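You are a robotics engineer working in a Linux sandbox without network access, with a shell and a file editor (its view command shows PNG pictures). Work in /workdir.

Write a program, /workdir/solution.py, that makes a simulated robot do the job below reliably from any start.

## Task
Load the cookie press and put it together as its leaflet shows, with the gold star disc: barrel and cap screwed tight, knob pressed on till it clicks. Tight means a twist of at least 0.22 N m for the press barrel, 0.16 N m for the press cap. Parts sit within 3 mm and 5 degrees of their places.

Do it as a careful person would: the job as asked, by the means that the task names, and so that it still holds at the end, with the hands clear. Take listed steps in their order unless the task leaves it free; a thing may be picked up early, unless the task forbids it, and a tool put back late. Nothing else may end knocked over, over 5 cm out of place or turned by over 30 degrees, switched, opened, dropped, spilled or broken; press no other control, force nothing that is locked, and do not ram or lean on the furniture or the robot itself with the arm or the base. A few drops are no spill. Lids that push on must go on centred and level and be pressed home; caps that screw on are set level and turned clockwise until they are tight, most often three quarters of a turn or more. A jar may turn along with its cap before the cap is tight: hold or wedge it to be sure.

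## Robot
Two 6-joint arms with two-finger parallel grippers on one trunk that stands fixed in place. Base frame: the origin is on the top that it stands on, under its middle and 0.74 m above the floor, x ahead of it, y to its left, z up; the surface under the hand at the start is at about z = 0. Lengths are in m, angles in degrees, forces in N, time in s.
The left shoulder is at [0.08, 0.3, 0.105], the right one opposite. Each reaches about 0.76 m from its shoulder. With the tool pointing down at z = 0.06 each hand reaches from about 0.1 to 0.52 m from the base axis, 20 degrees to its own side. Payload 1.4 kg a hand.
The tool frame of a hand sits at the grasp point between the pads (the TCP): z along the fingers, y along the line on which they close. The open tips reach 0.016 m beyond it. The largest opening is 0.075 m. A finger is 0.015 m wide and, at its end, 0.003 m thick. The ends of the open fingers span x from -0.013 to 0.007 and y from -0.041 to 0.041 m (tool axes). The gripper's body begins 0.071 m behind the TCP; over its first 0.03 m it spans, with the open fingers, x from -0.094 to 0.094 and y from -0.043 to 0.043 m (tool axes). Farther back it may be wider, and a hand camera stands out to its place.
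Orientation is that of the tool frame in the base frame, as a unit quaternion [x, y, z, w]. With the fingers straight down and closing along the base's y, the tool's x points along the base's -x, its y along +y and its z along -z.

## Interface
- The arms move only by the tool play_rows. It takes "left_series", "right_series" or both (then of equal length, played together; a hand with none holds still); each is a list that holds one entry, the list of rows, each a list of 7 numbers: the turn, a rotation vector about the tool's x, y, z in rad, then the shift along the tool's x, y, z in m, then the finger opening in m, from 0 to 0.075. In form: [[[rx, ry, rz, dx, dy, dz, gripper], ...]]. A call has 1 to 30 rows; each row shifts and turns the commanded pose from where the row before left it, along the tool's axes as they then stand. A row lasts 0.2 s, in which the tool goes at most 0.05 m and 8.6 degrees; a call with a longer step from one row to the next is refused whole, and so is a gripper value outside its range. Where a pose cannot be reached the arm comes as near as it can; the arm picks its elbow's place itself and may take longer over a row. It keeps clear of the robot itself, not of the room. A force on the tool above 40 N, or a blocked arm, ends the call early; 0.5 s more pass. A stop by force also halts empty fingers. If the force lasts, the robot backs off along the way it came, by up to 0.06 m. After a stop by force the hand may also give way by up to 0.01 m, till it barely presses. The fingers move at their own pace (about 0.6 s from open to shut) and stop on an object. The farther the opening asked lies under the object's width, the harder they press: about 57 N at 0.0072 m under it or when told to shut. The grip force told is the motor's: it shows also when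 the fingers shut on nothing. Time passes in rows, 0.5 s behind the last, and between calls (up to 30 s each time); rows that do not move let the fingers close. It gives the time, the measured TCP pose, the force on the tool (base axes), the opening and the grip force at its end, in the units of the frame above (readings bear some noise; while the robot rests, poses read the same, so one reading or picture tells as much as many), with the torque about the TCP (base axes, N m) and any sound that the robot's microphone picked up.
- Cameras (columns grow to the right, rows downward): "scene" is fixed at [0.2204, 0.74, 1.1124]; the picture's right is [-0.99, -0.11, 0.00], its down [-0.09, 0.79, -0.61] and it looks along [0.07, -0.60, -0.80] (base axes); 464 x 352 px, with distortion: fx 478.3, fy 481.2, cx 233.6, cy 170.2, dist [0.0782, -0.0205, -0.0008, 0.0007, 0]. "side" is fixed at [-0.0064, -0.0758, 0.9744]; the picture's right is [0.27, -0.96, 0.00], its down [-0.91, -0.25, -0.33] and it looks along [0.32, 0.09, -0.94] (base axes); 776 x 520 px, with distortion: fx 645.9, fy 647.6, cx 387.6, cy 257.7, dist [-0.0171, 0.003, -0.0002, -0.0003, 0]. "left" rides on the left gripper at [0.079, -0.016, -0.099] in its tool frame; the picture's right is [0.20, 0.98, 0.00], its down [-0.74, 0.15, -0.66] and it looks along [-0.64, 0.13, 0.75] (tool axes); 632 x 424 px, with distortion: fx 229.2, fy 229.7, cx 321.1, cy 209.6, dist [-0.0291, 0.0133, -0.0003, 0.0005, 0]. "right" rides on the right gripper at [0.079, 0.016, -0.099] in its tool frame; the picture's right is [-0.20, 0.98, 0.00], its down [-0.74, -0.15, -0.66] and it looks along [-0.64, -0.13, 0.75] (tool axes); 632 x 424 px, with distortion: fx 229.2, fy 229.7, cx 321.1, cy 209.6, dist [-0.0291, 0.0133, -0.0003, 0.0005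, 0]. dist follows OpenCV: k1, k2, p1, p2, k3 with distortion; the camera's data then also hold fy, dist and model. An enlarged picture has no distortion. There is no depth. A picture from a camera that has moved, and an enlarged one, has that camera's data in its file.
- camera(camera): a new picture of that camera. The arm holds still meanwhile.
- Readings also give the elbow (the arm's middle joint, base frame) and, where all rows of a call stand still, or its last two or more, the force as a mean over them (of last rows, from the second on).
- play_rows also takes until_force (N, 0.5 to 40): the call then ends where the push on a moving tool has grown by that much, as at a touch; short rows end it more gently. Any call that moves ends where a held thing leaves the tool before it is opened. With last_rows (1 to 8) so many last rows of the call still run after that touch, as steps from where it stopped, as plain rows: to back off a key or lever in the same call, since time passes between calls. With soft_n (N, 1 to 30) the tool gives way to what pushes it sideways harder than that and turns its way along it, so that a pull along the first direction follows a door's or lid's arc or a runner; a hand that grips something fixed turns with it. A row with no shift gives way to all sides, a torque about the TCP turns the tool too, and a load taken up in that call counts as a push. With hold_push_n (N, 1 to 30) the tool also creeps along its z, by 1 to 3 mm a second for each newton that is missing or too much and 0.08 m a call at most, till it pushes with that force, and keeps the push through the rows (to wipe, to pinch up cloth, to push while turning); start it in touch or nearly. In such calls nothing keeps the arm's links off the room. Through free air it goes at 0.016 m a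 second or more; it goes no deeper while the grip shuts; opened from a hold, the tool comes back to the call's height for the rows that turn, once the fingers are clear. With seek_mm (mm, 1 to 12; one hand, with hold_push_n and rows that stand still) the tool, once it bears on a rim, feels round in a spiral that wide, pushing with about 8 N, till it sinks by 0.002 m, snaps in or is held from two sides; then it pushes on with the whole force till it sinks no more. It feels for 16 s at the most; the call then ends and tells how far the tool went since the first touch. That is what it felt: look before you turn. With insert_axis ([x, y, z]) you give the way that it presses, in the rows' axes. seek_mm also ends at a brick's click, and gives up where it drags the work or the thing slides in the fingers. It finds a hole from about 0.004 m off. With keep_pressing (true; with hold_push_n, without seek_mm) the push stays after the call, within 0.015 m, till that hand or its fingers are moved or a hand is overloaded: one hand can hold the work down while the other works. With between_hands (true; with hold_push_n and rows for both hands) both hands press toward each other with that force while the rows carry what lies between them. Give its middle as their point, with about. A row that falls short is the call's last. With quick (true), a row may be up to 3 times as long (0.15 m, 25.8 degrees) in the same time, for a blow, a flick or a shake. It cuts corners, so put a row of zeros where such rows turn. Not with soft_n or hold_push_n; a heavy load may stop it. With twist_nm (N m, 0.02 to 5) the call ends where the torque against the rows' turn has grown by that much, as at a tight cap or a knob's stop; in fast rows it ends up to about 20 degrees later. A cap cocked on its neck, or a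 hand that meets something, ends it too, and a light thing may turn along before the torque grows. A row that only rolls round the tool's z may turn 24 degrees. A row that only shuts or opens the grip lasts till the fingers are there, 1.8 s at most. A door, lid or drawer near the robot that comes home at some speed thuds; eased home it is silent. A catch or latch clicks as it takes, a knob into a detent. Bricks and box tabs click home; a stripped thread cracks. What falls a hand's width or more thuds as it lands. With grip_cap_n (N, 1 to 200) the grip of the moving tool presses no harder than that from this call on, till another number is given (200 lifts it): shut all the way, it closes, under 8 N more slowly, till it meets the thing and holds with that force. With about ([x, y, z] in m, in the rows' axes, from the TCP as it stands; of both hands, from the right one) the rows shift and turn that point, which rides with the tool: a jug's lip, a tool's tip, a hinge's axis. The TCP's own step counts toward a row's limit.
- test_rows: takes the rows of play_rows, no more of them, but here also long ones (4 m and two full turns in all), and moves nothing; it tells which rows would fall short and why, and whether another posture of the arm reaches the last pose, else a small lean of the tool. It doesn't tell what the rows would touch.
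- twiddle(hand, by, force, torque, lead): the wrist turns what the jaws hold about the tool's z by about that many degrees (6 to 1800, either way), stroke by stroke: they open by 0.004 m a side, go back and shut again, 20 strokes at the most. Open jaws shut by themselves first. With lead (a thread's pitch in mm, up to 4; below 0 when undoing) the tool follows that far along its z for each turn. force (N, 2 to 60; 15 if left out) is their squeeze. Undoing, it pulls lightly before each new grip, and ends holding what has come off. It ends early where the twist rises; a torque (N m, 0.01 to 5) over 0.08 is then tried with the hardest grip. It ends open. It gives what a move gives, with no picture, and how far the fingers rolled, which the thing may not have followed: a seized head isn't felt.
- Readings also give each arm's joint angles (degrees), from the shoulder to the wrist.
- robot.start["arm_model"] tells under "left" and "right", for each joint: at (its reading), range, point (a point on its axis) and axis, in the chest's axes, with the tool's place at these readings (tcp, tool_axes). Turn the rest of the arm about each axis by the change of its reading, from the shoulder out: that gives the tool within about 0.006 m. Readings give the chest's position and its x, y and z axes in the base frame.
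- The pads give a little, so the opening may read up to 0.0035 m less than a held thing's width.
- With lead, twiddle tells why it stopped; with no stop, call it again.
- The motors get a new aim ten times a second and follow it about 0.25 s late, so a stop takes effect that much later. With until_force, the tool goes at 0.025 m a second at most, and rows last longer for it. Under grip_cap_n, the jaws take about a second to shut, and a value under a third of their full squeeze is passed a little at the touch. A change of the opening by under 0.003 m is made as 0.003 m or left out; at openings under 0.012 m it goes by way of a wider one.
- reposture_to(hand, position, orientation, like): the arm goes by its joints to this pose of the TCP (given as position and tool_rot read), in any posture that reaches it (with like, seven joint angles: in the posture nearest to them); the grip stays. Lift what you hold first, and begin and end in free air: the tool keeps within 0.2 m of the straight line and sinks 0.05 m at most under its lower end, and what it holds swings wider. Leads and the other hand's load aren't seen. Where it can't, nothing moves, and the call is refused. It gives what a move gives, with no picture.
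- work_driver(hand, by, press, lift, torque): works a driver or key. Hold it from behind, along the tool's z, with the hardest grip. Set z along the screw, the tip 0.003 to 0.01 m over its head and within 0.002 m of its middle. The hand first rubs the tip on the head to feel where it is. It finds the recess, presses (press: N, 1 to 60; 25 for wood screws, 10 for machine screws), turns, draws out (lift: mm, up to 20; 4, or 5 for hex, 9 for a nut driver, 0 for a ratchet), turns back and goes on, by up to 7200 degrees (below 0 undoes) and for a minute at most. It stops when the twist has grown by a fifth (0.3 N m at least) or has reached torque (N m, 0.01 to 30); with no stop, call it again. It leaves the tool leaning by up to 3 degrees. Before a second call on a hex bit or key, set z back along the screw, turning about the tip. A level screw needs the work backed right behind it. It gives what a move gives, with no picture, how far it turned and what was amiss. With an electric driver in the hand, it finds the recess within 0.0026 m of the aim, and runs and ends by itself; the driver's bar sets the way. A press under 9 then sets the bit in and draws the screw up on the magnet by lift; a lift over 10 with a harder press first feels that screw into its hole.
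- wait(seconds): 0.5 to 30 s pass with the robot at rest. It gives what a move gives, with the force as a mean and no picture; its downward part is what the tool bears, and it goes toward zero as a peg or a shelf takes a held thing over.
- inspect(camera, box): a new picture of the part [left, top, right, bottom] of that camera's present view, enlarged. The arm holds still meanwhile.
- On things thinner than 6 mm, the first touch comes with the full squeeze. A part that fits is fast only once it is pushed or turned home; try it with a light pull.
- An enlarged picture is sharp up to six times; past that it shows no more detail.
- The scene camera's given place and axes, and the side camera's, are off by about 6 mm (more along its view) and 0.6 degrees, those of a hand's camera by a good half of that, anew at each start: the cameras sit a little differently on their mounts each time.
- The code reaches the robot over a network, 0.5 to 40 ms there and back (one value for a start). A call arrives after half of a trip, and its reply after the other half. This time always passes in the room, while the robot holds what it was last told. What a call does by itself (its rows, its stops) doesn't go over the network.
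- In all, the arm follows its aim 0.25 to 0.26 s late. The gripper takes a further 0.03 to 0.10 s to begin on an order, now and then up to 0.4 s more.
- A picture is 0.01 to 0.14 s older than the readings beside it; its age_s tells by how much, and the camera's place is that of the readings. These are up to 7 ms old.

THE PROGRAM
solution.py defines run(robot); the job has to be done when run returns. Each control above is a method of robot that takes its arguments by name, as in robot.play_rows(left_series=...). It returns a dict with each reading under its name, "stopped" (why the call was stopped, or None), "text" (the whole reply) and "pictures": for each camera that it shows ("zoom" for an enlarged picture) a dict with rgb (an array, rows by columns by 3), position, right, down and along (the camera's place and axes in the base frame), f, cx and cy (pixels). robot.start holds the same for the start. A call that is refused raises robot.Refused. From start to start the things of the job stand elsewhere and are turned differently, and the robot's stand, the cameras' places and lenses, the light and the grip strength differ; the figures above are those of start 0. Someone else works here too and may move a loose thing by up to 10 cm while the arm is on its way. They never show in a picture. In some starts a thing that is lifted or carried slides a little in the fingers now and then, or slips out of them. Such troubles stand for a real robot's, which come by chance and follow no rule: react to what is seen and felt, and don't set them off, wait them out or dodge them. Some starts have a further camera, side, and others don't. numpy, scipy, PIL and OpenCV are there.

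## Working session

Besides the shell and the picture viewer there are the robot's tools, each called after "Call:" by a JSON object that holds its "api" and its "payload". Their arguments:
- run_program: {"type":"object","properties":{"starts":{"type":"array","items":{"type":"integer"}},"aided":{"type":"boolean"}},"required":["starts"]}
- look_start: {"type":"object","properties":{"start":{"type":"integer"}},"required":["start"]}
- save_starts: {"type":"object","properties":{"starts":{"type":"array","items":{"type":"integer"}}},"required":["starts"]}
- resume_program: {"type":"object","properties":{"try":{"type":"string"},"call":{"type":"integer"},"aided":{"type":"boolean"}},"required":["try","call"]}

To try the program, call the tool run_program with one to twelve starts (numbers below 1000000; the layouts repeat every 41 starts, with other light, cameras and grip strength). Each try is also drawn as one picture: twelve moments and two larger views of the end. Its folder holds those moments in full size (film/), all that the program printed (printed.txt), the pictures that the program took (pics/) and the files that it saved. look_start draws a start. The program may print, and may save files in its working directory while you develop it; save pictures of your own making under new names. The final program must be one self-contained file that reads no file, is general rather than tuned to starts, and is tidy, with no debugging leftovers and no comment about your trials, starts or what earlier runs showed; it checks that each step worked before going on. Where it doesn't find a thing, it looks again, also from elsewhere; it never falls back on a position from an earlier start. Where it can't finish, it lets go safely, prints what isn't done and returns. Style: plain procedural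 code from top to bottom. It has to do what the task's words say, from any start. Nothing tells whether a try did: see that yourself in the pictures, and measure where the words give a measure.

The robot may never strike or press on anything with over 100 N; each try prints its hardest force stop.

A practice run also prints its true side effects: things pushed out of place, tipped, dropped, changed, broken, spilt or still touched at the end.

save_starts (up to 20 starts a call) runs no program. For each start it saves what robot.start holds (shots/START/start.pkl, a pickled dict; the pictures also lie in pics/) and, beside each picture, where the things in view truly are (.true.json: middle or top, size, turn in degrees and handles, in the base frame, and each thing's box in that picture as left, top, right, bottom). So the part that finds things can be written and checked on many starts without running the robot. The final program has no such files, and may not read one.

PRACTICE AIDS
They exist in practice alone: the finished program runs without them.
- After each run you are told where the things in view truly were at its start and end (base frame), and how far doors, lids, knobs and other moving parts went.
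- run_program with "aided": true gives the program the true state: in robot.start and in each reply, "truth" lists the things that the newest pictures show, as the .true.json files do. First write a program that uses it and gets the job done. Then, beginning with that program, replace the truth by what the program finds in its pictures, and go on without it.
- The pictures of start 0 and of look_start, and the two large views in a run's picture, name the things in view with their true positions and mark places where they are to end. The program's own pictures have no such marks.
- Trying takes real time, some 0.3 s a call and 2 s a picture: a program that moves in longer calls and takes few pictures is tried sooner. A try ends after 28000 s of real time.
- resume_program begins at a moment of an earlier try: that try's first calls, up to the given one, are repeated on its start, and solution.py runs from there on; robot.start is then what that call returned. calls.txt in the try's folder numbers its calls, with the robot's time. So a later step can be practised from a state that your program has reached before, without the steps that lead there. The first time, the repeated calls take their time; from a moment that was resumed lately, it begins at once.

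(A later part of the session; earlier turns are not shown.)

```bash
cd /workdir && cat src/e_act.py
```

```text
# ---------------------------------------------------------------- picking up and putting down

# For each part: the heights at which it may be gripped, its width there, and the squeeze in N.
GRIPS = {
    "gold disc": ((8.5, 10), 45.6, 20),
    "barrel": ((92, 80, 68), 47.3, 60),
    "brown dough": ((22, 20, 15), 39, 20),
    "cream dough": ((22, 20, 15), 39, 20),
    "pink dough": ((22, 20, 15), 39, 20),
    "plunger": ((58, 48, 32), 11, 30),
    "cap": ((12, 14, 4), 56.9, 60),
    "collar": ((12, 14), 26, 20),
    "knob": ((20, 22, 24, 17), 38, 50),
}
SOFT = ("brown dough", "cream dough", "pink dough")
EITHER_WAY_UP = (*SOFT, "gold disc", "collar")
PAD = 8.0          # from the tool's origin to the middle of the pads
NARROWER = 8.0     # in a tight place the fingers open this much less
STAND_OFF = 45.0   # how far back the hand stands to look before and after it grips
HALF_WAY = 24.0    # where it stops for a last look
ROLLS = np.arange(0.0, 360.0, 10.0)
# With a positive lean the camera sees past the held part's side, down to where it is to go.
FITTING_LEANS = np.array([10, 17, 24, 31, 38, 45])
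ALL_LEANS = np.r_[-66, -59, -52, -45, -38, -30, -20, -10, 0, FITTING_LEANS, 52, 60, 68]
SIDEWAYS_LEANS = np.outer([-1, 1], [75, 90, 105, 120, 128, 134, 139, 144, 150]).ravel()
# The tilts from which a part rights itself when it is let go, and those at which it stays lying.
SLANTS = {**dict.fromkeys(("cap", "collar", *SOFT), (30,)), "knob": (18,), "plunger": (20, 28)}
LYING_TILTS = {"knob": (64, 101), "plunger": (103,)}


def opening_for(name):
    return min(75.0, GRIPS[name][1] + 18)


def grip_heights(name, is_lying):
    """The rod of a lying plunger leaves room for the fingertips only near the piston."""
    return (28, 38, 48) if name == "plunger" and is_lying else GRIPS[name][0]


def fitting_leans(name):
    """The camera would lose sight of the foot if the tall barrel were held at a strong lean."""
    return FITTING_LEANS[FITTING_LEANS < 35] if name == "barrel" else FITTING_LEANS


def grasp_poses(height, leans, cant=0):
    """The tool in a part's frame, with the pads at this height and leaning about their line."""
    return shift(height * Z) @ spin(X, cant) @ spin(Y, 180.0 - leans) @ shift(-PAD * Z)


def posture_costs(hand, stages, gap, overlap=0):
    """What it costs to pass through these tool poses, listed stage by stage; infinite if it can't."""
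    joints = joints_for(hand, np.array(stages))
    slack = np.minimum(joint_room(joints), np.nan_to_num(joints[..., 2]) - 30).min(axis=0)
    costs = np.full(slack.shape, np.inf)
    usable = slack > 4
    if usable.any():
        joints = joints[:, usable]
        room = room_around(hand, joints, gap).min(axis=0)
        awkward = ((joints[0] - [0, 20, 90, 55, 0, 0]) / [120, 70, 90, 110, 70, 130]) ** 2
        costs[usable] = np.where(room.min(axis=-1) > -overlap, np.exp(-room / 6).sum(axis=-1) / 2
                                 + 8 / slack[usable] + awkward.sum(axis=-1), np.inf)
    return costs


def plan_grasp(name, goal_stages, goal_costs, leans, overlap=0):
    """The best hand, pose and grasp for taking a part to one of these goals, or None.
    In a tight place the hand may use up some of its spare room, and take the knob at a slant."""
    poses = [above_table(name, places[name])]
    if name in EITHER_WAY_UP:
        poses.append(poses[0] @ shift(LENGTH[name] * Z) @ spin(X, 180))
        poses = [pose for pose in poses if axis_of(pose)[2] > -0.5]
    poses = np.concatenate([pose @ spin(Z, ROLLS) for pose in poses])
    cants = (0, -14, 14) if overlap and name == "knob" else (0,)
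    heights = grip_heights(name, axis_of(places[name])[2] < 0.5)
    best, plan = np.inf, None
    for hand, (rank, height), cant in product(job["free"], enumerate(heights), cants):
        grasps = grasp_poses(height, leans, cant)
        tools = poses @ grasps[:, None]
        stages = [tools, tools @ shift(-HALF_WAY * Z), tools @ shift(-STAND_OFF * Z),
                  shift(STAND_OFF * Z) @ tools]
        picks = posture_costs(hand, stages, opening_for(name) - NARROWER * (overlap > 0), overlap)
        picks += 6 * tools[..., 2, 1] ** 2 + job["failures"] * job["random"].uniform(0, 1.5, picks.shape)
        possible = np.isfinite(picks).any(axis=1)
        if possible.any():
            grasps, picks = grasps[possible], picks[possible]
            stages = [goals @ grasps[:, None] for goals in goal_stages]
            puts = posture_costs(hand, [*stages, stages[0] @ shift(-STAND_OFF * Z)], opening_for(name))
            puts += goal_costs + 6 * stages[0][..., 2, 1] ** 2
            costs = picks.min(axis=1) + puts.min(axis=1) + rank
            costs += ((leans[possible].clip(-70, 70) - 22) / 40) ** 2
            k = costs.argmin()
            if costs[k] < best:
                best, plan = costs[k], (hand, poses[picks[k].argmin()], grasps[k])
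    print("  plan", name, plan and (plan[0], joints_for(plan[0], plan[1] @ plan[2]).round().tolist(), round(atan(plan[2][0, 2], -plan[2][2, 2])), round(origin(plan[2], PAD)[2])), round(best, 1), overlap)  # DEV
    return plan


def nearest_like(pose, reference):
    """The same pose of a round part, rolled about its axis to be as near the reference as can be."""
    return (shift(origin(pose)) @ swing(axis_of(reference), axis_of(pose))
            @ shift(-origin(reference)) @ reference)


def search(name):
    """Find a part again: from where the busy hand is, then from the views over the table."""
    last = origin(places.get(name, tool_pose(job["busy"]))) * [1, 1, 0]
    views = [(hand, posture(hand, view)) for hand in job["free"] for view in VIEWS]
    eyes = [true_links(hand, joints)[3] @ MOUNT[hand] @ spin(X, 20) for hand, joints in views]
    order = np.argsort([angle_between(axis_of(eye), last - origin(eye)) + norm(last - origin(eye)) / 8
                        for eye in eyes])
    best, best_rating = None, 0.0
    for hand, joints in [(job["busy"], None)] + [views[k] for k in order]:
        if joints is not None:
            if clearance(hand, joints, arms[hand]["gap"]) < 15:
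                continue
            travel(hand, joints)
        for pose, rating in detect(without_leaflet(overview(hand)), name):
            if rating > best_rating and is_resting(name, pose) and not is_taken(name, pose):
                best, best_rating = pose, rating
        if best_rating > 0.62:
            break
    if best is None:
        job["misses"] += 1  # the next search is less particular
        raise Trouble(f"the {name} is nowhere to be seen")
    job["misses"] = 0
    places[name] = above_table(name, best)
    print("  found", name, origin(best), axis_of(best), round(best_rating, 2))  # DEV


def fits_gap(hand, name):
    return abs(arms[hand]["gap"] + 1.5 - GRIPS[name][1]) < 4.5


def least_rating(name):
    """What a close look at a part must rate at: less for the clear barrel, and less after doubts."""
    return (0.44 if name == "barrel" else 0.48) - 0.03 * min(job["doubts"], 3)


def look_at_held(hand, spread):
    """Measure how the part sits in the fingers; it is trouble if it no longer does.
    The fingers shut all the way when a hard part is lost, but not when dough is."""
    name, grasp = arms[hand]["held"]
    tool, fits = tool_pose(hand), []
    if not fits_gap(hand, name):
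        raise Trouble(f"the {name} is not in the fingers")
    picture = close_up(hand, origin(tool @ grasp, LENGTH[name] / 2),
                       np.hypot(RADIUS[name], LENGTH[name] / 2) + 10)
    if name in SOFT:
        squashed = np.diag([1, GRIPS[name][1] / (arms[hand]["gap"] + 0.7), 1, 1])
        picture["eye"] = tool @ squashed @ inv(tool) @ picture["eye"]
    for distance, angle in (spread, (5, 12), (8, 25)):
        fits.append(fit_shape(picture, alone(name), tool @ grasp, (distance, angle)))
        pose, rating = max(fits, key=lambda fit: fit[1])
        if rating < 0.55 or norm(origin(inv(tool) @ pose) - origin(grasp)) > 1: print("  held", name, round(rating, 2), origin(inv(tool) @ pose), axis_of(inv(tool) @ pose), "was", origin(grasp), "gap %.1f" % arms[hand]["gap"])  # DEV
        if rating > least_rating(name) + 0.03:
            break
    if name in SOFT and rating < 0.5:
        raise Trouble(f"the {name} is not in the fingers")
    if rating > 0.36:
        arms[hand]["held"] = name, nearest_like(inv(tool) @ pose, grasp)
    return held_pose(hand)


def held_pose(hand):
    return tool_pose(hand) @ arms[hand]["held"][1]


def squeeze(hand, name):
    """Shut the fingers on a part. They can overshoot far enough to dent dough, so on that they close
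    by a short last step, and only till it just bears on them."""
    width, force = GRIPS[name][1:]
    if name not in SOFT:
        set_fingers(hand, 0, force)
        return
    for squash in (2.3, 2.4, 3.1):
        set_fingers(hand, width - squash + 3.6)
        set_fingers(hand, width - squash, force)
        if job["reply"][hand + "_grasp_force"] > 0.4:
            break


def grip(hand, name):
    squeeze(hand, name)
    if not fits_gap(hand, name):
        raise Trouble(f"the fingers have not closed on the {name}")
    arms[hand]["held"] = name, inv(tool_pose(hand)) @ places.pop(name)


def approach(hand, tool, opening):
    """Stand off from a tool pose with this opening, which is set before or after as room allows."""
    goal = joints_for(hand, tool @ shift(-STAND_OFF * Z))
    is_roomier_here = (clearance(hand, arms[hand]["joints"], opening)
                       > clearance(hand, goal, arms[hand]["gap"]))
    if is_roomier_here:
        set_fingers(hand, opening)
    travel(hand, goal)
    if not is_roomier_here:
        set_fingers(hand, opening)


def take(name, hand, pose, grasp):
    """Grip a part as planned; False if it is no longer where the plan had it."""
    is_cramped = clearance(hand, joints_for(hand, pose @ grasp), opening_for(name)) < -0.2
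    approach(hand, pose @ grasp, opening_for(name) - NARROWER * is_cramped)
    for spread, distance in (((4, 6), HALF_WAY), ((2, 3), 0)):
        seen, rating = look_closely(hand, alone(name), pose, spread)
        print("  see", name, round(rating, 2), origin(seen) - origin(pose), round(angle_between(axis_of(seen), axis_of(pose)), 1))  # DEV
        if rating < least_rating(name):
            job["doubts"] += 1
            draw_back(hand, 25)
            search(name)
            return False
        places[name] = seen = nearest_like(seen, pose)
        if norm(origin(seen) - origin(pose)) > 12 or angle_between(axis_of(seen), axis_of(pose)) > 12:
            return False
        pose = seen
        slide(hand, pose @ grasp @ shift(-distance * Z), 1.0 + distance / HALF_WAY, 6)
    grip(hand, name)
    return True


def lift(hand):
    slide(hand, shift(STAND_OFF * Z) @ tool_pose(hand), 5)
    look_at_held(hand, (2, 5))


def draw_back(hand, distance=STAND_OFF):
    """Move the hand back along its fingers, by this much or as far as the arm reaches."""
    goals = tool_pose(hand) @ shift(-np.linspace(distance, 0, 6)[:, None] * Z)
    slide(hand, goals[np.argmax(joint_room(joints_for(hand, goals)) > -1)], 5)
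    zero_strain(hand)


def release(hand):
    name = arms[hand]["held"][0]
    width, force = GRIPS[name][1:]
    relax(hand)
    places[name], arms[hand]["held"] = held_pose(hand), None
    set_fingers(hand, width + 3, force)
    set_fingers(hand, opening_for(name))
    if name in SOFT and arms[hand]["gap"] < width + 4:  # the tips have caught inside the barrel
        squeeze(hand, name)
        slide(hand, shift(6 * Z) @ tool_pose(hand), 2)
        set_fingers(hand, opening_for(name))


def lower(hand, start, depth, make_up=0):
    """Go gently straight down from a pose, by this much or till it bears; how far it got.
    Friction holds the hand back a little, which so many further steps of 1 mm may make up for."""
    depths = np.linspace(0, depth, int(depth / 2) + 2)[1:]
    legs = np.split(depths, range(3, len(depths), 3)) + [np.array([depth + 1 + k]) for k in range(make_up)]
    lead = 0.6 * (arms[hand]["command"] - arms[hand]["joints"])  # the share that isn't friction
    for leg in legs:
        stopped = drive(hand, joints_for(hand, shift(-leg[:, None] * Z) @ start) + lead, 3)
        if stopped:
            raise Trouble(f"the {hand} hand was stopped on its way down: {stopped}")
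        reached = origin(start)[2] - origin(tool_pose(hand))[2]
        if leg[-1] - reached > 6 or reached > depth - 0.7:
            break
    print("  lower %.1f" % depth, origin(tool_pose(hand)) - origin(start), load_at(hand, origin(start)), "%.1f" % (leg[-1] - depth))  # DEV
    return reached


def free_spots(name, near):
    """For each hand, a few places on the bare table with room about them; what it costs to use them."""
    spots = np.array([(x, y, 5.0) for x in range(160, 480, 20) for y in range(-420, 440, 20)])
    room = room_at(spots) - RADIUS[name]
    way = norm((spots - near)[:, :2], axis=1)
    costs = 6 * np.exp(-room / 25) + way / 300 + 3 * (way < 60) + job["random"].uniform(0, 0.3, len(spots))
    costs += 6 * np.exp(-(norm(spots - origin(places["foot"]), axis=1) / 110) ** 2)
    costs[(room < 12) | (spots[:, 0] < 260) & (abs(abs(spots[:, 1]) - 300) < 120)] = np.inf
    reach = {hand: ((norm(spots - base_of(hand), axis=1) - 320) / 120) ** 2 for hand in HANDS}
    if name == "knob":  # the right hand fits it, while the left arm is at the press
        costs += np.maximum(spots[:, 1] - origin(places["foot"])[1], 0) / 50
        reach["left"] = np.maximum(reach["left"], reach["right"])
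    chosen = {}
    for count, hand in enumerate(job["free"], 1):
        own = costs + reach[hand]
        for k in np.argsort(own):
            if len(chosen) < 5 * count and all(norm(spots[k] - spots[other]) > 60 for other in chosen):
                chosen[k] = own[k]
    return spots[list(chosen)] * [1, 1, 0], np.array(list(chosen.values()))


def fitting_costs(name, spots):
    """What it would cost to take a part that stands on each of these spots to the press."""
    grasps = grasp_poses(GRIPS[name][0][0], fitting_leans(name))[:, None]
    tools = shift(spots)[:, None, None] @ spin(Z, ROLLS) @ grasps
    picks, puts = [tools, tools @ shift(-STAND_OFF * Z)], [poses @ grasps for poses in stages_for(name)]
    return np.min([posture_costs(hand, picks, opening_for(name)).min(axis=-1)
                   + posture_costs(hand, puts, opening_for(name)).min(axis=-1)
                   for hand in job["free"]], axis=(0, 2))


def table_goals(name, pose, upright):
    """Poses for a part on free spots, upright or lying so that it can be stood up next; their costs."""
    spots, costs = free_spots(name, origin(pose))
    tilts = SLANTS.get(name, ()) if upright else LYING_TILTS.get(name, (92,))
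    tilts = [0] * upright + [way * tilt for tilt in tilts for way in (-1, 1)]
    turns = np.concatenate([spin(Z, ROLLS[::2 if tilt else 1]) @ spin(Y, tilt) for tilt in tilts])
    turns = turns @ shift(-LENGTH[name] / 2 * Z)
    goals = shift(spots)[:, None] @ shift(-lowest_point(name, turns)[:, None] * Z) @ turns
    costs = costs[:, None] - 10 * axis_of(turns)[:, 2]
    if upright:
        costs = costs + (fitting_costs(name, spots)[:, None] - 4).clip(0, 5)
    else:
        leans = np.array([-1, 1]) * (68 if name == "plunger" else 59)
        grasps = spin(Z, [0, 180]) @ grasp_poses(grip_heights(name, True)[0], leans)[:, None]
        tools = goals @ grasps.reshape(-1, 1, 1, 4, 4)
        costs = costs + np.min([posture_costs(hand, [tools, tools @ shift(-STAND_OFF * Z)], opening_for(name))
                                for hand in job["free"]], axis=(0, 1)).clip(0, 20)
    return goals.reshape(-1, 4, 4), costs.ravel()


def carry(hand, stages, costs):
    """Bring the held part to the first stage of the best of these goals; the index of that goal."""
    name, grasp = arms[hand]["held"]
    tools = [poses @ inv(grasp) for poses in stages]
    arms[hand]["held"] = None
    costs = costs + posture_costs(hand, [*tools, tools[1] @ shift(-STAND_OFF * Z)], opening_for(name), 4)
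    arms[hand]["held"] = name, grasp
    best = np.argmin(costs + 6 * tools[1][:, 2, 1] ** 2)
    if np.isinf(costs[best]):
        raise Trouble(f"the {hand} hand has no way to set the {name} down")
    travel(hand, joints_for(hand, tools[0][best]))
    return best


def put_down(hand):
    """Set the held part down on a free spot of the table, and see where it has come to rest."""
    name = arms[hand]["held"][0]
    choices = [table_goals(name, held_pose(hand), upright) for upright in (True, False)]
    goals, costs = map(np.concatenate, zip(*choices))
    goal = goals[carry(hand, [shift(STAND_OFF * Z) @ goals, shift(2 * Z) @ goals], costs)]
    look_at_held(hand, (2, 4))
    start = shift(6 * Z) @ goal @ inv(arms[hand]["held"][1])
    slide(hand, start, 2, 8)
    lower(hand, start, 12)
    release(hand)
    draw_back(hand)
    if 0.8 < axis_of(goal)[2] < 0.99:
        places[name] = nearest_like(shift(origin(places[name]) * [1, 1, 0]), places[name])
    places[name], rating = look_closely(hand, alone(name), places[name], (4, 10))
    print("  stood", name, round(rating, 2), origin(places[name]), axis_of(places[name]))  # DEV
    if rating < least_rating(name) + 0.05:
        search(name)


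def plan_move(name):
    """A grasp that takes a part to a free spot: upright or, where none can do that, on its side."""
    for overlap in (0, 1, 4, 8, 12):
        for upright, leans in ((True, ALL_LEANS), (False, SIDEWAYS_LEANS)):
            goals, costs = table_goals(name, places[name], upright)
            stages = [shift(2 * Z) @ goals, shift(STAND_OFF * Z) @ goals]
            plan = plan_grasp(name, stages, costs, leans, overlap)
            if plan:
                return plan
    raise Trouble(f"no hand can take the {name}")


def stand_up(name):
    hand, pose, grasp = plan_move(name)
    if take(name, hand, pose, grasp):
        lift(hand)
        put_down(hand)
```

```bash
cd /workdir && cat src/f_build.py
```

```text
# ---------------------------------------------------------------- building the press

LIFT = 19.0  # the plunger is held this far off the dough while the knob is pressed on
FOOT, MOUTH, CAP, COLLAR, ROD = ("foot", 0), ("mouth", 117), ("cap", 119), ("collar", 135), ("rod", 148)
# The leaflet's steps: the height of each part's seat, the height at which it first meets the
# press, and the pieces of the press that it is aimed by.
STEPS = {
    "gold disc": (20, 34, (FOOT,)),
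    "barrel": (24, 34, (FOOT,)),
    "brown dough": (24, 129, (MOUTH,)),
    "cream dough": (48, 129, (MOUTH,)),
    "pink dough": (72, 129, (MOUTH,)),
    "plunger": (96, 129, (MOUTH,)),
    "cap": (119, 179, (MOUTH, ROD)),
    "collar": (135, 179, (CAP, ROD)),
    "knob": (168, 179 + LIFT, (CAP, COLLAR, ("rod", 148 + LIFT))),
}
DROPPED_IN = ("gold disc", *SOFT)        # the fingers can't follow these into the bore
TWISTS = {"barrel": 0.22, "cap": 0.16}   # N m
TURNS = {"barrel": 565, "cap": 540}      # after so many degrees a thread has run out
PUSHES = {"barrel": 22, "cap": 18}       # N; this keeps the foot from turning along too soon
THREAD = 6.0                             # a screwed part first rests this far above its seat
# A part comes down this far beyond the place that the camera sees it over.
DRIFTS = {**dict.fromkeys(SOFT, 1.7), "plunger": -1.1, "cap": 0.9, "collar": -1.0, "knob": 0.9}
TIP_CORNERS = np.array([(-7, 0, 16), (7, 0, 16)])


def set_press(pose):
    for name, height in job["stack"].items():
        places[name] = shift(origin(pose) + height * Z)


def picture_of_press(hand, shape, spread):
    low, high, radius = extent(shape)
    size = np.hypot(radius, (high - low) / 2) + 2 * spread + 4
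    picture = close_up(hand, origin(places["foot"], (low + high) / 2), size)
    if picture is None:
        raise Trouble("the press is out of view")
    if arms[hand]["held"]:
        rings = [(r * cos(turn), r * sin(turn), z)
                 for r, z, _ in SECTIONS[arms[hand]["held"][0]] for turn in range(0, 360, 20)]
        cover(picture, apply(held_pose(hand), np.array(rings)))
    return picture


def fit_rod(picture, shape, press):
    """The press's pose as its rod has it, which may stand a little aside or, if held up, too low."""
    press, is_held_up = facing(press, picture["eye"])[0], shape[-1] != ROD
    offsets = np.array([(0, y, z) for y in np.arange(-4, 4.1, 0.25)
                        for z in np.arange(-7 if is_held_up else -1, 1.1, 0.5)])
    poses = press @ shift(offsets)
    ratings = rate_poses(picture, shape, poses, max(picture["focal"] / 300, 1.2), 1.0, shape[-1:])
    best = poses[np.argmax(ratings - ((offsets / [1, 25, 40]) ** 2).sum(axis=1))]
    return polish(picture, shape[-1:], best, best, (0.5, 0.2), (2, 1.2))[0]


def look_at_press(hand, shape, spread, least=0.38):
    """Measure the pose of the press from some pieces of it; a rod among them has the last word."""
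    picture, high = picture_of_press(hand, shape, spread), extent(shape)[1]
    body = tuple(piece for piece in shape if piece[0] != "rod")
    press, rating = fit_shape(picture, body, places["foot"], (spread, 0.7))
    print("  press", shape[0][0], round(rating, 2), origin(press), np.degrees(axis_of(press)[:2]))  # DEV
    if rating < least:
        raise Trouble("the press is not where it was")
    set_press(shift(origin(press, high) - high * Z))
    return press if body == shape else fit_rod(picture, shape, press)


def aim(hand, name, level, tolerance, spread, beyond=0.0):
    """Bring the held part over the axis of the press, or so far beyond it as the camera sees it."""
    shape = STEPS[name][2]
    top = extent(shape)[1]
    for _ in range(6):
        held = look_at_held(hand, (1, 1.5))
        press = look_at_press(hand, shape, spread, 0.3 if name == "barrel" else 0.38)
        axis = unit(axis_of(press) + Z)
        away = unit((origin(held) - origin(eye_pose(hand))) * [1, 1, 0])
        target = origin(press, top) + (level - top) * axis + beyond * away
        error, tilt = target - origin(held), angle_between(axis_of(held), axis)
        print("  aim", level, error, round(tilt, 2)); LOG.setdefault("aims", []).append((CALLS[0], name, level, held, press, axis, away, top))  # DEV
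        goal = shift(target) @ swing(axis_of(held), axis) @ shift(-origin(held)) @ tool_pose(hand)
        if norm(error[:2]) < tolerance and abs(error[2]) < 2 * tolerance and tilt < tolerance:
            break
        slide(hand, goal, 0.8 * tolerance)
        spread = 1.5
    return goal


def stages_for(name):
    """The poses that a part passes through over the press, for each way round that it may be."""
    seat, mouth = STEPS[name][:2]
    lowest = mouth + 3 if name in DROPPED_IN else seat + (LIFT if name == "knob" else 2)
    goals = shift(origin(places["foot"], lowest)) @ spin(Z, ROLLS)
    turned = [goals @ spin(Z, -80)] if name in TWISTS else []
    return [shift((mouth + 22 - lowest) * Z) @ goals, goals, *turned]


def plan_fitting(name):
    """A grasp with which a part can go straight onto the press, or None."""
    if name not in places:
        search(name)
    upward = axis_of(places[name])[2]
    if (abs(upward) if name in EITHER_WAY_UP else upward) < 0.75:
        return None
    hovers, goals, *turned = stages_for(name)
    return plan_grasp(name, [goals, hovers, *turned], 0, fitting_leans(name))


def take_for_fitting(name):
    """Grip a part so that it can be fitted, standing it up first if need be; the hand."""
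    for _ in range(7):
        plan = plan_fitting(name)
        if plan is None:
            stand_up(name)
        elif take(name, *plan):
            return plan[0]
    raise Trouble(f"the {name} could not be picked up")


def finger_reach(hand):
    """The height, on the held part's axis, of the lowest corner of the fingers."""
    return apply(inv(arms[hand]["held"][1]), TIP_CORNERS)[:, 2].min()


def feel_for_pin(hand, level):
    """Rub the knob round on the pin's top, ever harder sideways; whether the tool sinks to this level."""
    joints, point = arms[hand]["joints"], origin(held_pose(hand))
    for first in range(0, 1440, 180):
        turns = first + np.arange(0, 180, 30)
        forces = [(1 + turn / 500) * np.array([cos(turn), sin(turn), 0]) - 3.5 * Z for turn in turns]
        stopped = drive(hand, [pushing(hand, joints, point, force) for force in forces], 6)
        print("  feel", first, origin(held_pose(hand)) - point)  # DEV
        aside = norm((origin(held_pose(hand)) - point)[:2])
        if stopped or job["clicked"] or origin(tool_pose(hand))[2] < level or aside > 8:
            break
    relax(hand)
    return origin(tool_pose(hand))[2] < level + 1 and norm((origin(held_pose(hand)) - point)[:2]) < 7.5


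def comes_off(hand, height):
    """Lift the held part by this much; if something holds it back, return to where it was."""
    joints = arms[hand]["joints"]
    if attempt(slide, hand, shift(height * Z) @ tool_pose(hand), 4):
        return True
    drive(hand, [joints], 5)
    return False


def set_on(name):
    """Fetch a part and lower it into or onto the press; the hand, which still holds it."""
    seat, mouth, shape = STEPS[name]
    hand = take_for_fitting(name)
    lift(hand)
    carry(hand, stages_for(name)[:2], 0)
    aim(hand, name, mouth + 14, 2.0, 4)
    for beyond in np.array([0.0, 0.0, -1.3, 1.3, -2.6, 2.6]) - DRIFTS.get(name, 0):
        level = mouth + 3 + max(-finger_reach(hand), 0)
        start = aim(hand, name, level, 1.2 if name in DROPPED_IN else 0.9, 1.5, beyond)
        if name in DROPPED_IN:
            way = level - mouth - (3.5 if name in SOFT else 1.5) + finger_reach(hand)
            is_in = lower(hand, start, way, make_up=4) > way - 3
        else:
            way = level - seat - THREAD * (name in TWISTS) - LIFT * (name == "knob")
            is_in = lower(hand, start, way + 4) > way - 5
        if name in SOFT and norm((origin(tool_pose(hand)) - origin(start))[:2]) > 1.9:
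            is_in = False  # dough that rubs on the mouth turns in the fingers, and would jam
        if name == "barrel":
            held = look_at_held(hand, (1, 1.5))
            is_in = origin(inv(look_at_press(hand, shape, 1.0, 0)) @ held)[2] < mouth - 2
        if name == "knob":
            is_in = (is_in or job["clicked"] or feel_for_pin(hand, origin(start)[2] - way + 5)
                     or job["clicked"])
        if is_in:
            return hand
        slide(hand, shift((origin(start) - origin(tool_pose(hand)) + 3) * Z) @ tool_pose(hand), 3)
    raise Trouble(f"the {name} won't go in")


def shows_hole(picture, press):
    """Whether the dark hole in the foot shows, which the disc would cover."""
    ring = apply(press, np.array([(13 * cos(turn), 13 * sin(turn), 24) for turn in range(0, 360, 10)]))
    reddish, _, level = np.median(arms[picture["hand"]]["wood"], axis=0)
    red = np.median(pixel_values(colour_logs(picture)[0], project(picture, ring), 0))
    print("  hole %.2f" % (red - level - reddish))  # DEV
    return red < level + reddish - 0.7


def height_over_seat(hand, name):
    """How far a part stands above its seat on the press; infinite if it isn't seen there."""
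    part = ((name, STEPS[name][0]),)
    rest = tuple(piece for piece in job["stack"].items() if piece[0] != name)
    picture = picture_of_press(hand, rest + part, 2)
    press = fit_shape(picture, rest + part, places["foot"], (3, 0.7))[0]
    highest = 5 if name == "gold disc" else 8  # any higher, the foot's rim would pass for the disc's
    offsets = np.array([(0, y, z) for y in np.arange(-2, 2.1, 0.5)
                        for z in np.arange(-8, highest + 0.1, 0.5)])
    poses, width = press @ shift(offsets), max(picture["focal"] / 300, 1.2)
    below, above = (rate_poses(picture, rest + part, poses, width, 1.5, pieces) for pieces in (rest, part))
    print("  height", name, origin(press), "rest %.2f %.2f" % (below.max(), np.median(below)), offsets[below.argmax()][1:], "part %.2f %.2f" % (above.max(), np.median(above)), offsets[above.argmax()][1:])  # DEV
    if above.max() < 0.45 or name == "gold disc" and (above.max() < 0.6 or shows_hole(picture, press)):
        return np.inf
    return (offsets[above.argmax()] - offsets[below.argmax()])[2]


def is_seated(hand, name):
    """Whether a part that has left the fingers is in its place; else note if it lies askew on top."""
    seat, mouth = STEPS[name][:2]
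    places.pop(name, None)
    if -4.5 < height_over_seat(hand, name) < 4.5 + THREAD * (name in TWISTS):
        return True
    top = min(mouth, 179)
    guesses = places["foot"] @ shift(np.linspace(max(seat + 8, top - 40), top, 5)[:, None] * Z)
    picture = close_up(hand, origin(guesses[2], LENGTH[name] / 2), LENGTH[name] / 2 + 55)
    if picture:
        pose, rating = fit_shape(picture, alone(name), guesses, (6, 15))
        print("  askew", name, round(rating, 2), origin(pose), axis_of(pose), has_paint(picture, name, pose))  # DEV
        shows = rating > 0.6 and has_paint(picture, name, pose) > 0.25
        if name != "gold disc":
            if shows and origin(pose)[2] > seat + 6:
                places[name] = pose
        elif abs(axis_of(pose)[2]) > cos(17):
            return shows  # a slight slant in the bore is pressed flat by the barrel
        elif rating > 0.55:  # at a steeper one it mirrors the room, so its paint tells nothing
            places[name] = pose
    return False


def nudge(hand, name):
    """With shut fingers, stroke a part that lies aslant in the mouth: dough tips upright toward its
    high side, and the disc slides off the rim toward its low side."""
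    pose = places.pop(name)
    axis = axis_of(pose) * np.sign(axis_of(pose)[2])
    uphill = unit(Z - axis[2] * axis)
    touch = origin(pose, LENGTH[name] / 2) + (LENGTH[name] * axis + RADIUS[name] * uphill) / 2
    stroke = unit(uphill * [1, 1, 0]) * (9 if name in SOFT else -9)
    set_fingers(hand, 0, 20)
    tool = tool_pose(hand)
    tips = apply(tool, TIP_CORNERS)
    start = shift(touch + 8 * Z - tips[tips[:, 2].argmin()]) @ tool
    slide(hand, shift(6 * Z) @ start, 2, 8)
    slide(hand, start, 1, 8)
    lower(hand, start, 12)
    drive(hand, [joints_for(hand, shift(stroke - 13 * Z) @ start)], 2)
    print("  nudged", origin(tool_pose(hand)) - origin(start), load_at(hand, touch))  # DEV
    relax(hand)
    slide(hand, shift(6 * Z) @ start, 3)
    slide(hand, tool, 3)
    set_fingers(hand, opening_for(name))


def gets_seated(hand, name):
    """Whether a part that has left the fingers is in its place, if need be after a few nudges."""
    for nudges in range(5):
        if is_seated(hand, name):
            return True
        if nudges == 4 or name not in places or name not in DROPPED_IN:
            return False
        nudge(hand, name)


def add_to_press(name):
    job["stack"][name] = STEPS[name][0]
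    set_press(places["foot"])


def fit_loose(name):
    """Set a part in. If it isn't seen in its seat, it may have ended up elsewhere."""
    hand = set_on(name)
    release(hand)
    draw_back(hand)
    if not gets_seated(hand, name) and (name in places or attempt(search, name)):
        raise Trouble(f"the {name} is not in its seat")
    add_to_press(name)


# ---------------------------------------------------------------- screwing

def arc(hand, tool, centre, way, push):
    """Commands that carry the tool round an upright axis, pushing down, as far as there is room."""
    turns = spin(Z, way * np.arange(0.0, 131, 5))
    path = joints_for(hand, shift(centre) @ turns @ shift(-centre) @ tool)
    least = np.clip(joint_room(path[0]) - 0.5, -1, 3)
    path = path[np.cumprod(joint_room(path) > least) > 0]
    if len(path) == 0:
        raise Trouble(f"the {hand} arm has no room to turn")
    body = len(UPPER_BALLS) + len(FORE_BALLS) + len(WRIST_BALLS) + len(PALM_BALLS) + 1
    room = room_around(hand, path, 75)[:, :body].min(axis=1)
    commands = np.array([pushing(hand, joints, centre, -push * Z) for joints in path])
    usable = (joint_room(commands) > least) & (room > min(room[0] - 1, 0))
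    return commands[:max(np.cumprod(usable).sum(), 1)]


def is_tight(name, twist):
    """The joints' friction can pass for a twist, so far more is wanted until the thread has run out."""
    return twist > TWISTS[name] + (0.14 if job["turned"] > TURNS[name] else 0.34)


def turn_stroke(hand, name, push):
    """Turn the held part clockwise till the arm's reach ends, it is tight or the foot starts to
    wander; the twist reached."""
    centre = origin(tool_pose(hand), PAD)
    path = arc(hand, tool_pose(hand), centre, -1, push)
    twists, twist = [0.0], 0.0
    while len(path):
        count, before = 4 if twists[-1] < 0.12 else 2, tool_pose(hand)
        stopped = drive(hand, path[:count], 6)
        job["turned"] -= turn_of(tool_pose(hand) @ inv(before))[2]
        if stopped == "out of reach":
            break
        if stopped:
            raise Trouble(f"the turn was stopped: {stopped}")
        path, pads = path[count:], origin(tool_pose(hand), PAD)
        twists.append((job["reply"][hand + "_wrist_torque"][2] - load_at(hand, pads)[5] - 0.05) / 2)
        twist = max(min(twists[-2:]), twists[-1] - 0.15)
        if is_tight(name, twist) or norm((pads - centre)[:2]) > 9:
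            break
    print("  stroke", push, len(path), np.array(twists[1:]), origin(tool_pose(hand), PAD) - centre, round(job["turned"]))  # DEV
    return twist


def regrip(hand, name, grasp):
    """Swing the open hand back round a part on the press and grip it anew."""
    top = origin(places[name], LENGTH[name])
    upright = nearest_like(shift(top - LENGTH[name] * Z), tool_pose(hand) @ inv(grasp))
    back = arc(hand, upright @ grasp, top, 1, 0)
    drive(hand, back[:max(len(back) - 1, 1)], 10)
    zero_strain(hand)
    pose, rating = look_closely(hand, alone(name), upright, (2, 2))
    print("  regrip", round(rating, 2), origin(pose))  # DEV
    if rating < least_rating(name) - 0.04:
        raise Trouble(f"the {name} is not where it was let go")
    bottom = origin(pose, LENGTH[name]) - LENGTH[name] * Z
    set_press(shift([*bottom[:2], origin(places["foot"])[2]]))
    places[name] = nearest_like(shift(bottom), tool_pose(hand) @ inv(grasp))
    slide(hand, places[name] @ grasp, 1)
    grip(hand, name)
    relax(hand)


def fit_screwed(name):
    """Set a part on, unless it is on already, and turn it stroke by stroke till it is tight."""
    hand = take_for_fitting(name) if name in job["stack"] else set_on(name)
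    job["stack"][name] = STEPS[name][0]
    grasp, push = inv(arms[hand]["held"][1]), PUSHES[name]
    for _ in range(14):
        twist = turn_stroke(hand, name, push)
        release(hand)
        set_fingers(hand, 75)
        if is_tight(name, twist) or job["turned"] > TURNS[name]:
            set_press(shift([*origin(places[name], LENGTH[name])[:2], origin(places["foot"])[2]]))
            if height_over_seat(hand, name) < 2.6:
                if is_tight(name, twist) or push >= 30 and twist > TWISTS[name] + 0.04:
                    draw_back(hand)
                    return
                push = min(push + 4, 30)
        regrip(hand, name, grasp)
    raise Trouble(f"the {name} does not get tight")
```

```bash
cd /workdir && cat src/g_knob.py src/h_run.py src/x_dev.py src/y_run.py; cat off.py
```

```text
# ---------------------------------------------------------------- the knob

PINCH_HEIGHT, PIN_HEIGHT, KNOB_HEIGHT = 158.5, 178.0, 188.0 + LIFT
PIN_LEANS = (24, 31, 38, 45, 52)


def approaches(hand, height, leans, rises):
    """Poses, in the frame of the press, for taking hold of its axis at this height; their costs."""
    grasps = (spin(Z, ROLLS) @ grasp_poses(height, np.array(leans))[:, None]).reshape(-1, 4, 4)
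    tools = places["foot"] @ grasps
    stages = [shift(rise * Z) @ tools @ shift(-back * Z) for rise in rises for back in (0, STAND_OFF)]
    costs = posture_costs(hand, stages, 36)
    return grasps, costs + job["failures"] * job["random"].uniform(0, 0.3, len(tools))


def cheapest(grasps, costs):
    if np.isinf(costs.min()):
        raise Trouble("there is no way to get at the press")
    return grasps[costs.argmin()]


def plan_pinch():
    """The left hand's hold on the rod that leaves the right hand the most room for pin and knob."""
    pinches, costs = approaches("left", PINCH_HEIGHT, (82, 90), (0,))
    for k in np.flatnonzero(np.isfinite(costs)):
        arms["left"]["post"] = joints_for("left", places["foot"] @ pinches[k])
        costs[k] += approaches("right", PIN_HEIGHT, PIN_LEANS, (0, LIFT))[1].min()
        costs[k] += 2 * approaches("right", KNOB_HEIGHT, (31, 38), (0, 33))[1].min()
    arms["left"]["post"] = posture("left", PARKED)
    return cheapest(pinches, costs)


def close_in(hand, grasp, shape, width, force):
    """Bring the fingers to a pose in the frame of the press, looking on the way, and shut them."""
    for distance in (HALF_WAY, 0):
        look_at_press(hand, shape, 3)
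        slide(hand, places["foot"] @ grasp @ shift(-distance * Z), 1.0, 6)
    set_fingers(hand, 0, force)
    if not -4 < arms[hand]["gap"] - width < 4:
        raise Trouble(f"the plunger is not in the {hand} hand's fingers")


def hold_plunger_up(pinch):
    """The right hand lifts the plunger by its pin, and the left pinches the rod above the collar."""
    pin = cheapest(*approaches("right", PIN_HEIGHT, PIN_LEANS, (0, LIFT)))
    arms["left"]["post"] = joints_for("left", places["foot"] @ pinch @ shift(-STAND_OFF * Z))
    travel("left", arms["left"]["post"])
    approach("right", places["foot"] @ pin, 30)
    close_in("right", pin, (CAP, COLLAR, ROD), 7.5, 30)
    slide("right", shift(LIFT * Z) @ tool_pose("right"), 1.0, 5)
    close_in("left", pinch, (CAP,), 10.8, 200)
    relax("left")
    arms["left"]["post"], job["free"] = arms["left"]["joints"], ("right",)
    job["stack"]["plunger"] += LIFT
    set_press(places["foot"])
    relax("right")
    set_fingers("right", 30)
    draw_back("right")


def let_go_of_rod():
    relax("left")
    set_fingers("left", 36)
    arms["left"]["post"], job["free"] = posture("left", PARKED), HANDS
    job["stack"]["plunger"] = STEPS["plunger"][0]
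    draw_back("left")


def press_home(hand):
    """Push the held knob down, harder and harder, till it is heard to click.
    Without that sound it is lifted off again, unless it turns out to be fast."""
    joints, point = arms[hand]["joints"], origin(held_pose(hand))
    for force in range(4, 40, 3):
        if job["clicked"] or drive(hand, [pushing(hand, joints, point, -force * Z)], 3):
            break
    print("  click at", force - 3, job["clicked"], load_at(hand, point))  # DEV
    relax(hand)
    if not job["clicked"] and comes_off(hand, 24):
        raise Trouble("the knob did not click")


def fit_knob(name):
    """Pressing the knob on would crush the dough, so the left hand takes the push off the plunger."""
    for _ in range(6):
        set_fingers("left", 36)
        pinch = plan_pinch()
        if name not in places:
            search(name)
        arms["left"]["post"], job["free"] = joints_for("left", places["foot"] @ pinch), ("right",)
        is_ready = origin(places[name])[2] < 100 and plan_fitting(name) is not None
        if is_ready:
            break
        arms["left"]["post"], job["free"] = posture("left", PARKED), HANDS
        stand_up(name)
    else:
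        raise Trouble("the right hand can't get at the knob")
    hold_plunger_up(pinch)
    press_home(set_on(name))
    job["stack"][name] = STEPS[name][0]
    let_go_of_rod()
    lower("right", tool_pose("right"), LIFT)
    release("right")
    draw_back("right")
    if not abs(height_over_seat("right", name)) < 3.5:
        print("the knob clicked, but is not seen at its height")


# ---------------------------------------------------------------- the job

def get_clear(hand, name):
    """Open the fingers and draw back or, with the part still in them, lift it off the press."""
    relax(hand)
    if name == "knob" and job["clicked"]:
        add_to_press(name)
    if arms[hand]["held"] and name not in job["stack"] and attempt(look_at_held, hand, (3, 8)):
        seat, mouth = STEPS[name][:2]
        bottom = origin(inv(places["foot"]) @ held_pose(hand))
        if name in TWISTS and norm(bottom[:2]) < 5 and bottom[2] < seat + THREAD + 2:
            add_to_press(name)  # its thread has caught, and it would take the press along
        elif not is_at_press(hand) or bottom[2] > mouth + 15 or comes_off(hand, mouth + 22 - bottom[2]):
            return
    arms[hand]["held"] = None
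    set_fingers(hand, max(opening_for(name), arms[hand]["opening"]))
    if clearance(hand, arms[hand]["joints"], arms[hand]["gap"]) < 20:
        draw_back(hand)


def is_at_press(hand):
    return norm((origin(tool_pose(hand)) - origin(places["foot"]))[:2]) < 80


def check_press(hand):
    """Make sure of where the press stands, and search for it if it has been moved."""
    shape = (CAP,) if "cap" in job["stack"] else (MOUTH,) if "barrel" in job["stack"] else (FOOT,)
    if attempt(look_at_press, hand, shape, 5):
        return True
    search("foot")
    set_press(places["foot"])
    return False


def visit_press(hand):
    for _ in range(2):
        top = extent(tuple(job["stack"].items()))[1]
        view = cheapest(*approaches(hand, top + 10, (17, 24, 31, 38), (0,)))
        travel(hand, joints_for(hand, places["foot"] @ view @ shift(-STAND_OFF * Z)))
        if check_press(hand):
            return
    raise Trouble("the press is lost from sight")


def recover(name):
    """After trouble, get back to empty hands and see what has become of the press and the part."""
    hand = job["busy"]
    was_at_press = is_at_press(hand)
    attempt(get_clear, hand, name)
    if job["free"] != HANDS:
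        attempt(let_go_of_rod)
    if arms[hand]["held"]:
        put_down(hand)
    if was_at_press:
        visit_press(hand)
        if name not in places and gets_seated(hand, name):
            add_to_press(name)
            if name == "knob":  # it sits on the pin, but has not clicked
                del job["stack"][name]


def fit(name):
    """Do one step of the leaflet, trying again after trouble; whether it is done."""
    step = fit_knob if name == "knob" else fit_screwed if name in TWISTS else fit_loose
    job.update(misses=0, doubts=0, turned=0.0, clicked=False)
    for job["failures"] in range(6):
        if not any(arms[hand]["held"] for hand in HANDS) and attempt(step, name):
            return True
        attempt(recover, name)
        if name in job["stack"] and name not in TWISTS:
            return True
    return False


def let_go(hand):
    """Lower what the hand holds till it bears on something, and open the fingers."""
    relax(hand)
    lower(hand, tool_pose(hand), max(lowest_point(arms[hand]["held"][0], held_pose(hand)), 0) + 4)
    release(hand)
    draw_back(hand)


def park(hand):
    if arms[hand]["held"]:
        attempt(let_go, hand)
    job["busy"], arms[hand]["post"] = hand, posture(hand, PARKED)
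    travel(hand, arms[hand]["post"])


def find_everything():
    """Survey the table, and search for what that has missed, so that the arms keep clear of it."""
    survey()
    for name in ("foot", *STEPS):
        job["misses"] = 1
        if name not in places:
            attempt(search, name)
    if "foot" not in places:
        search("foot")
    set_press(places["foot"])


def run(robot):
    begin(robot)
    to_do = list(STEPS)
    if attempt(find_everything):
        mark("surveyed")  # DEV
        while to_do and fit(to_do[0]):
            mark(to_do[0])  # DEV
            to_do.pop(0)
    for hand in sorted(HANDS, key=lambda hand: hand != job["busy"]):
        attempt(park, hand)
    print("not done: " + ", ".join(to_do) if to_do else "the cookie press is loaded and put together")


# ---- development only
import pickle, time, traceback
np.set_printoptions(precision=2, suppress=True, linewidth=200)
LOG = {"pics": [], "plays": [], "marks": []}
CALLS = [0]
import builtins
DEVLOG = open('dev.txt', 'w')
def print(*a):
    builtins.print(*a, file=DEVLOG, flush=True)
    if not str(a[0]).startswith((' ', '==')): builtins.print('[%d]' % CALLS[0], *a)
class Spy:
    def __init__(s, r): s.r = r; s.start = r.start; s.Refused = r.Refused
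    def __getattr__(s, k):
        f = getattr(s.r, k)
        def g(**kw):
            CALLS[0] += 1; r = f(**kw)
            if k == 'inspect':
                z = r['pictures']['zoom']; h = kw['camera']
                LOG['pics'].append(dict(call=CALLS[0], hand=h, box=kw['box'], q=arms[h]['joints'], gap=arms[h]['gap'], f=z['f'], cx=z['cx'], cy=z['cy'], tag=job.get('tag'), foot=places.get('foot'), held=arms[h]['held'], truth=r.get('truth'), by=[f.name for f in traceback.extract_stack()[-7:-1]]))
            else:
                LOG['plays'].append((CALLS[0], k, kw, {a: b for a, b in r.items() if a != 'pictures'}))
                if r.get('stopped') or r.get('heard') or 'short' in r.get('text', '') and k != 'test_rows': print('  [%d] %s | %s' % (CALLS[0], r.get('stopped'), notes(r)))
            return r
        return g
def mark(tag):
    job['tag'] = tag
    st = pickle.dumps(({k: v for k, v in job.items() if k not in ('robot', 'reply')}, arms, places))
    LOG['marks'].append((CALLS[0], tag, st)); print('== call', CALLS[0], tag, 'cpu %.0f' % time.process_time())
def dump(): pickle.dump(LOG, open('log.pkl', 'wb'))
def restore(robot, run, tag):
    L = pickle.load(open('/workdir/runs/%s/log.pkl' % run, 'rb')); c, _, st = [m for m in L['marks'] if m[1] == tag][-1]
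    j, a, p = pickle.loads(st); begin(Spy(robot)); job.update(j); [arms[h].update(a[h]) for h in HANDS]; places.update(p); job['stack'] = dict(job['stack']); CALLS[0] = c; take_readings(robot.start)
def show(hand, tag=''):
    r = job['reply']; T = tool_pose(hand)
    print('   ', tag, 'tcp', origin(T).round(1), 'Fz', r[hand + '_ft_force'][2], 'Mz', r[hand + '_wrist_torque'][2], 'load', load_at(hand, origin(T, PAD)), notes(r))
def peek(point, half=22, cam='scene'):
    p = job['robot'].r.start['pictures'].get(cam) if 'pictures' in job['robot'].r.start else None
    c = dict(scene=([220.4, 740, 1112.4], [-0.99, -0.11, 0], [-0.09, 0.79, -0.61], [0.07, -0.6, -0.8], 479, 233.6, 170.2), side=([-6.4, -75.8, 974.4], [.27, -.96, 0], [-.91, -.25, -.33], [.32, .09, -.94], 646, 387.6, 257.7))[cam]
    d = np.array(point) - c[0]; z = d @ c[3]; u, v = c[5] + c[4] * (d @ c[1]) / z, c[6] + c[4] * (d @ c[2]) / z
    CALLS[0] += 1; z = job['robot'].r.inspect(camera=cam, box=[int(u - 1.4 * half), int(v - half), int(u + 1.4 * half), int(v + half)])['pictures']['zoom']
    cv2.imwrite('peek%04d.png' % CALLS[0], z['rgb'][:, :, ::-1])
def notes(r): return ' / '.join(l for l in r['text'].split('\n') if not l.startswith(('time:', 'left_', 'right_', 'chest')) and 'joints allow' not in l)[:260]
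real_run = run
def run(robot):
    try: real_run(Spy(robot))
    except Exception: print(traceback.format_exc()[-700:])
    mark('end'); dump()
# offline harness: fake robot that serves pictures from a collected survey
import os; os.environ['OMP_NUM_THREADS']='1'; os.environ['OPENBLAS_NUM_THREADS']='1'
import pickle,glob,sys,time,re
for f in sorted(glob.glob('/workdir/src/[a-w]_*.py')): exec(compile(open(f).read(),f,'exec'))
from mont import mont
cv2.setNumThreads(1)
np.set_printoptions(precision=2,suppress=True,linewidth=200)
TRUTH=pickle.load(open('/workdir/truth.pkl','rb'))
TRUTH[7]['plunger knob']=TRUTH[7].get('plunger knob')
TRUTH[23]['cookie press leaflet']=dict(centre=[.502,-.195,.133],yaw=-91,tilt=0)
TN={'foot':'cookie press foot','gold disc':'gold star disc','silver disc':'silver sun disc','black disc':'black cross disc','barrel':'press barrel','brown dough':'brown dough round','cream dough':'cream dough round','pink dough':'pink dough round','plunger':'press plunger','cap':'press cap','collar':'orange stop collar','knob':'plunger knob'}
DATA={int(re.findall(r'start(\d+)',d)[0]):d for d in glob.glob('/workdir/runs/01[01]_start*/')}
class Fake:
    def __init__(s,n):
        s.L=pickle.load(open(DATA[n]+'log.pkl','rb')); s.F=sorted(glob.glob(DATA[n]+'pics/*zoom.png')); s.n=0
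    def at(s,h,tag):
        s.i=[i for i,l in enumerate(s.L) if l['hand']==h and l['tag']==tag][0]; l=s.L[s.i]; arms[h].update(joints=l['q'],gap=l['gap']); s.mos=None
    def fing(s,h,g):
        s.i=[i for i,l in enumerate(s.L) if l['hand']==h and l['tag']=='fing'][(75,30,0).index(g)]; l=s.L[s.i]; arms[h].update(joints=l['q'],gap=l['gap'])
    def im(s,i): return cv2.imread(s.F[i])[:,:,::-1]
    def warp(s,i,f,cx,cy,size):
        l=s.L[i]; k=f/l['f']; M=np.array([[k,0,cx-k*l['cx']],[0,k,cy-k*l['cy']]])
        im=np.float32(s.im(i)); return cv2.warpAffine(im,M,size,flags=cv2.INTER_CUBIC,borderMode=cv2.BORDER_REPLICATE),cv2.warpAffine(np.ones(im.shape[:2],np.float32),M,size,borderValue=0)
    def inspect(s,camera,box):
        l=s.L[s.i]; s.n+=1
        if list(box)==l['box']: return {'pictures':{'zoom':dict(rgb=s.im(s.i),f=l['f'],cx=l['cx'],cy=l['cy'])}}
        if s.mos is None:
            g=(450,642,416,(1264,842)); w,_=s.warp(s.i,*g); acc=w*1e-3; ws=1e-3
            for k in range(1,5):
                t,m=s.warp(s.i+k,*g); m=m[...,None]; t=t*((w*m).sum((0,1))/(t*m).sum((0,1))); acc=acc+t*m; ws=ws+m
            s.mos=acc/ws
        w,h=box[2]-box[0],box[3]-box[1]; k=min(632/w,424/h,3.5); f=229*k; cx=(321-box[0])*k; cy=(210-box[1])*k; z=f/450
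        im=cv2.warpAffine(s.mos,np.array([[z,0,cx-z*642],[0,z,cy-z*416]]),(int(w*k),int(h*k)),flags=cv2.INTER_CUBIC,borderMode=cv2.BORDER_REPLICATE)
        return {'pictures':{'zoom':dict(rgb=np.uint8(np.clip(im,0,255)),f=f,cx=cx,cy=cy)}}
def set_fingers(h,g,force=0): job['robot'].fing(h,g)
def begin(n):
    pass
    job.clear(); places.clear(); job.update(robot=Fake(n),random=np.random.default_rng(0),sightings=[],leaflet=None,boards=[],stack={'foot':0})
    for h in HANDS: arms[h]=dict(opening=75,error=USUAL_ERROR.copy(),mount=MOUNT[h],held=None,wood=[])
    for h in HANDS: calibrate_mount(h)
def draw(pic,shape,pose,im=None,col=(0,255,0)):
    im=np.uint8(pic['rgb'][:,:,::-1]).copy() if im is None else im
    pose,out,up=facing(pose,pic['eye']); P,T,v=contour(shape,float(out),float(up),2.0)
    for p in project(pic,apply(pose,P[v])):
        if abs(p).max()<5000: cv2.circle(im,(int(p[0]*16),int(p[1]*16)),12,col,-1,cv2.LINE_AA,4)
    return im
def tmid(n,name):
    t=TRUTH[n].get(TN[name]); return None if t is None else np.array(t['centre'])*1000
class Run:
    """the log of a real run"""
    def __init__(s,d):
        s.d=glob.glob(f'/workdir/runs/{d}/')[0]; L=pickle.load(open(s.d+'log.pkl','rb')); s.pics,s.plays,s.marks=L['pics'],L['plays'],L['marks']; s.F=sorted(glob.glob(s.d+'pics/*zoom.png'),key=lambda f:int(os.path.basename(f).split('_')[0])); s.F=s.F[len(s.F)-len(s.pics):]; s.n=int(re.findall(r'start(\d+)',s.d)[0])%41
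    def state(s,k):
        j,a,p=pickle.loads(s.marks[k][2]); job.clear(); job.update(clicked=False,doubts=0,misses=0); job.update(j,robot=s); arms.update(a); places.clear(); places.update(p)
    def inspect(s,camera,box):
        l=s.pics[s.i]; return {'pictures':{'zoom':dict(rgb=cv2.imread(s.F[s.i])[:,:,::-1],f=l['f'],cx=l['cx'],cy=l['cy'])}}
    def pic(s,i):
        s.i=i; l=s.pics[i]; arms[l['hand']].update(joints=l['q'],gap=l['gap'])
        return overview(l['hand']) if l['box']==list(WHOLE_VIEW) else take_picture(l['hand'])
    def wides(s): return [i for i,l in enumerate(s.pics) if l['box']==list(WHOLE_VIEW)]
def pose_of(r,h):
    T=shift(1000*np.array(r[h+'_position'])); T[:3,:3]=Rotation.from_quat(r[h+'_tool_rot']).as_matrix(); return T
def jac(h,q):
    T=links(h,q)[3]; Ts=links(h,q+1e-3*np.eye(6))[3]
    return np.c_[(origin(Ts)-origin(T))/1000,np.radians(turn_of(Ts@inv(T)))].T/np.radians(1e-3)
def scat(x,y,label='',w=220,h=180):
    im=np.full((h,w,3),255,np.uint8); ok=np.isfinite(x)&np.isfinite(y); x,y=x[ok],y[ok]; a,b=abs(x).max()*1.1+1e-9,abs(y).max()*1.1+1e-9
    cv2.line(im,(0,h//2),(w,h//2),(200,)*3); cv2.line(im,(w//2,0),(w//2,h),(200,)*3); cv2.rectangle(im,(0,0),(w,h),(0,0,0))
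    for k,(u,v) in enumerate(zip(x,y)): cv2.circle(im,(int(w/2*(1+u/a)),int(h/2*(1-v/b))),2,(int(255*(1-k/len(x))),0,int(255*k/len(x))),-1)
    cv2.putText(im,'%s x%.2f y%.2f'%(label,a,b),(3,12),0,0.4,(0,0,0)); return im
def scene(n):
    """places from the truth, with the press built up to the collar"""
    job.clear(); places.clear(); T=TRUTH[n]; job.update(free=HANDS,random=np.random.default_rng(0),boards=[],failures=0,busy=None,stack={'foot':0,'barrel':24,'plunger':96,'cap':119,'collar':135})
    for h in HANDS: arms[h]=dict(opening=75,gap=75,error=USUAL_ERROR.copy(),mount=MOUNT[h],held=None,post=posture(h,PARKED),joints=posture(h,PARKED))
    t=T['cookie press leaflet']; job['leaflet']=shift(np.array(t['centre'])*[1000,1000,0])@spin(Z,t['yaw']+90)@shift(-96.5*X)@spin(Y,28)
    for b in ('dough board','press parts board'):
        if T.get(b): job['boards'].append(shift(np.array(T[b]['centre'])*[1000,1000,0])@spin(Z,T[b]['yaw']+90))
    for k in ('silver disc','black disc','knob','foot'):
        if tmid(n,k) is not None: places[k]=shift(tmid(n,k)-LENGTH[k]/2*Z)
    set_press(places['foot'])
```

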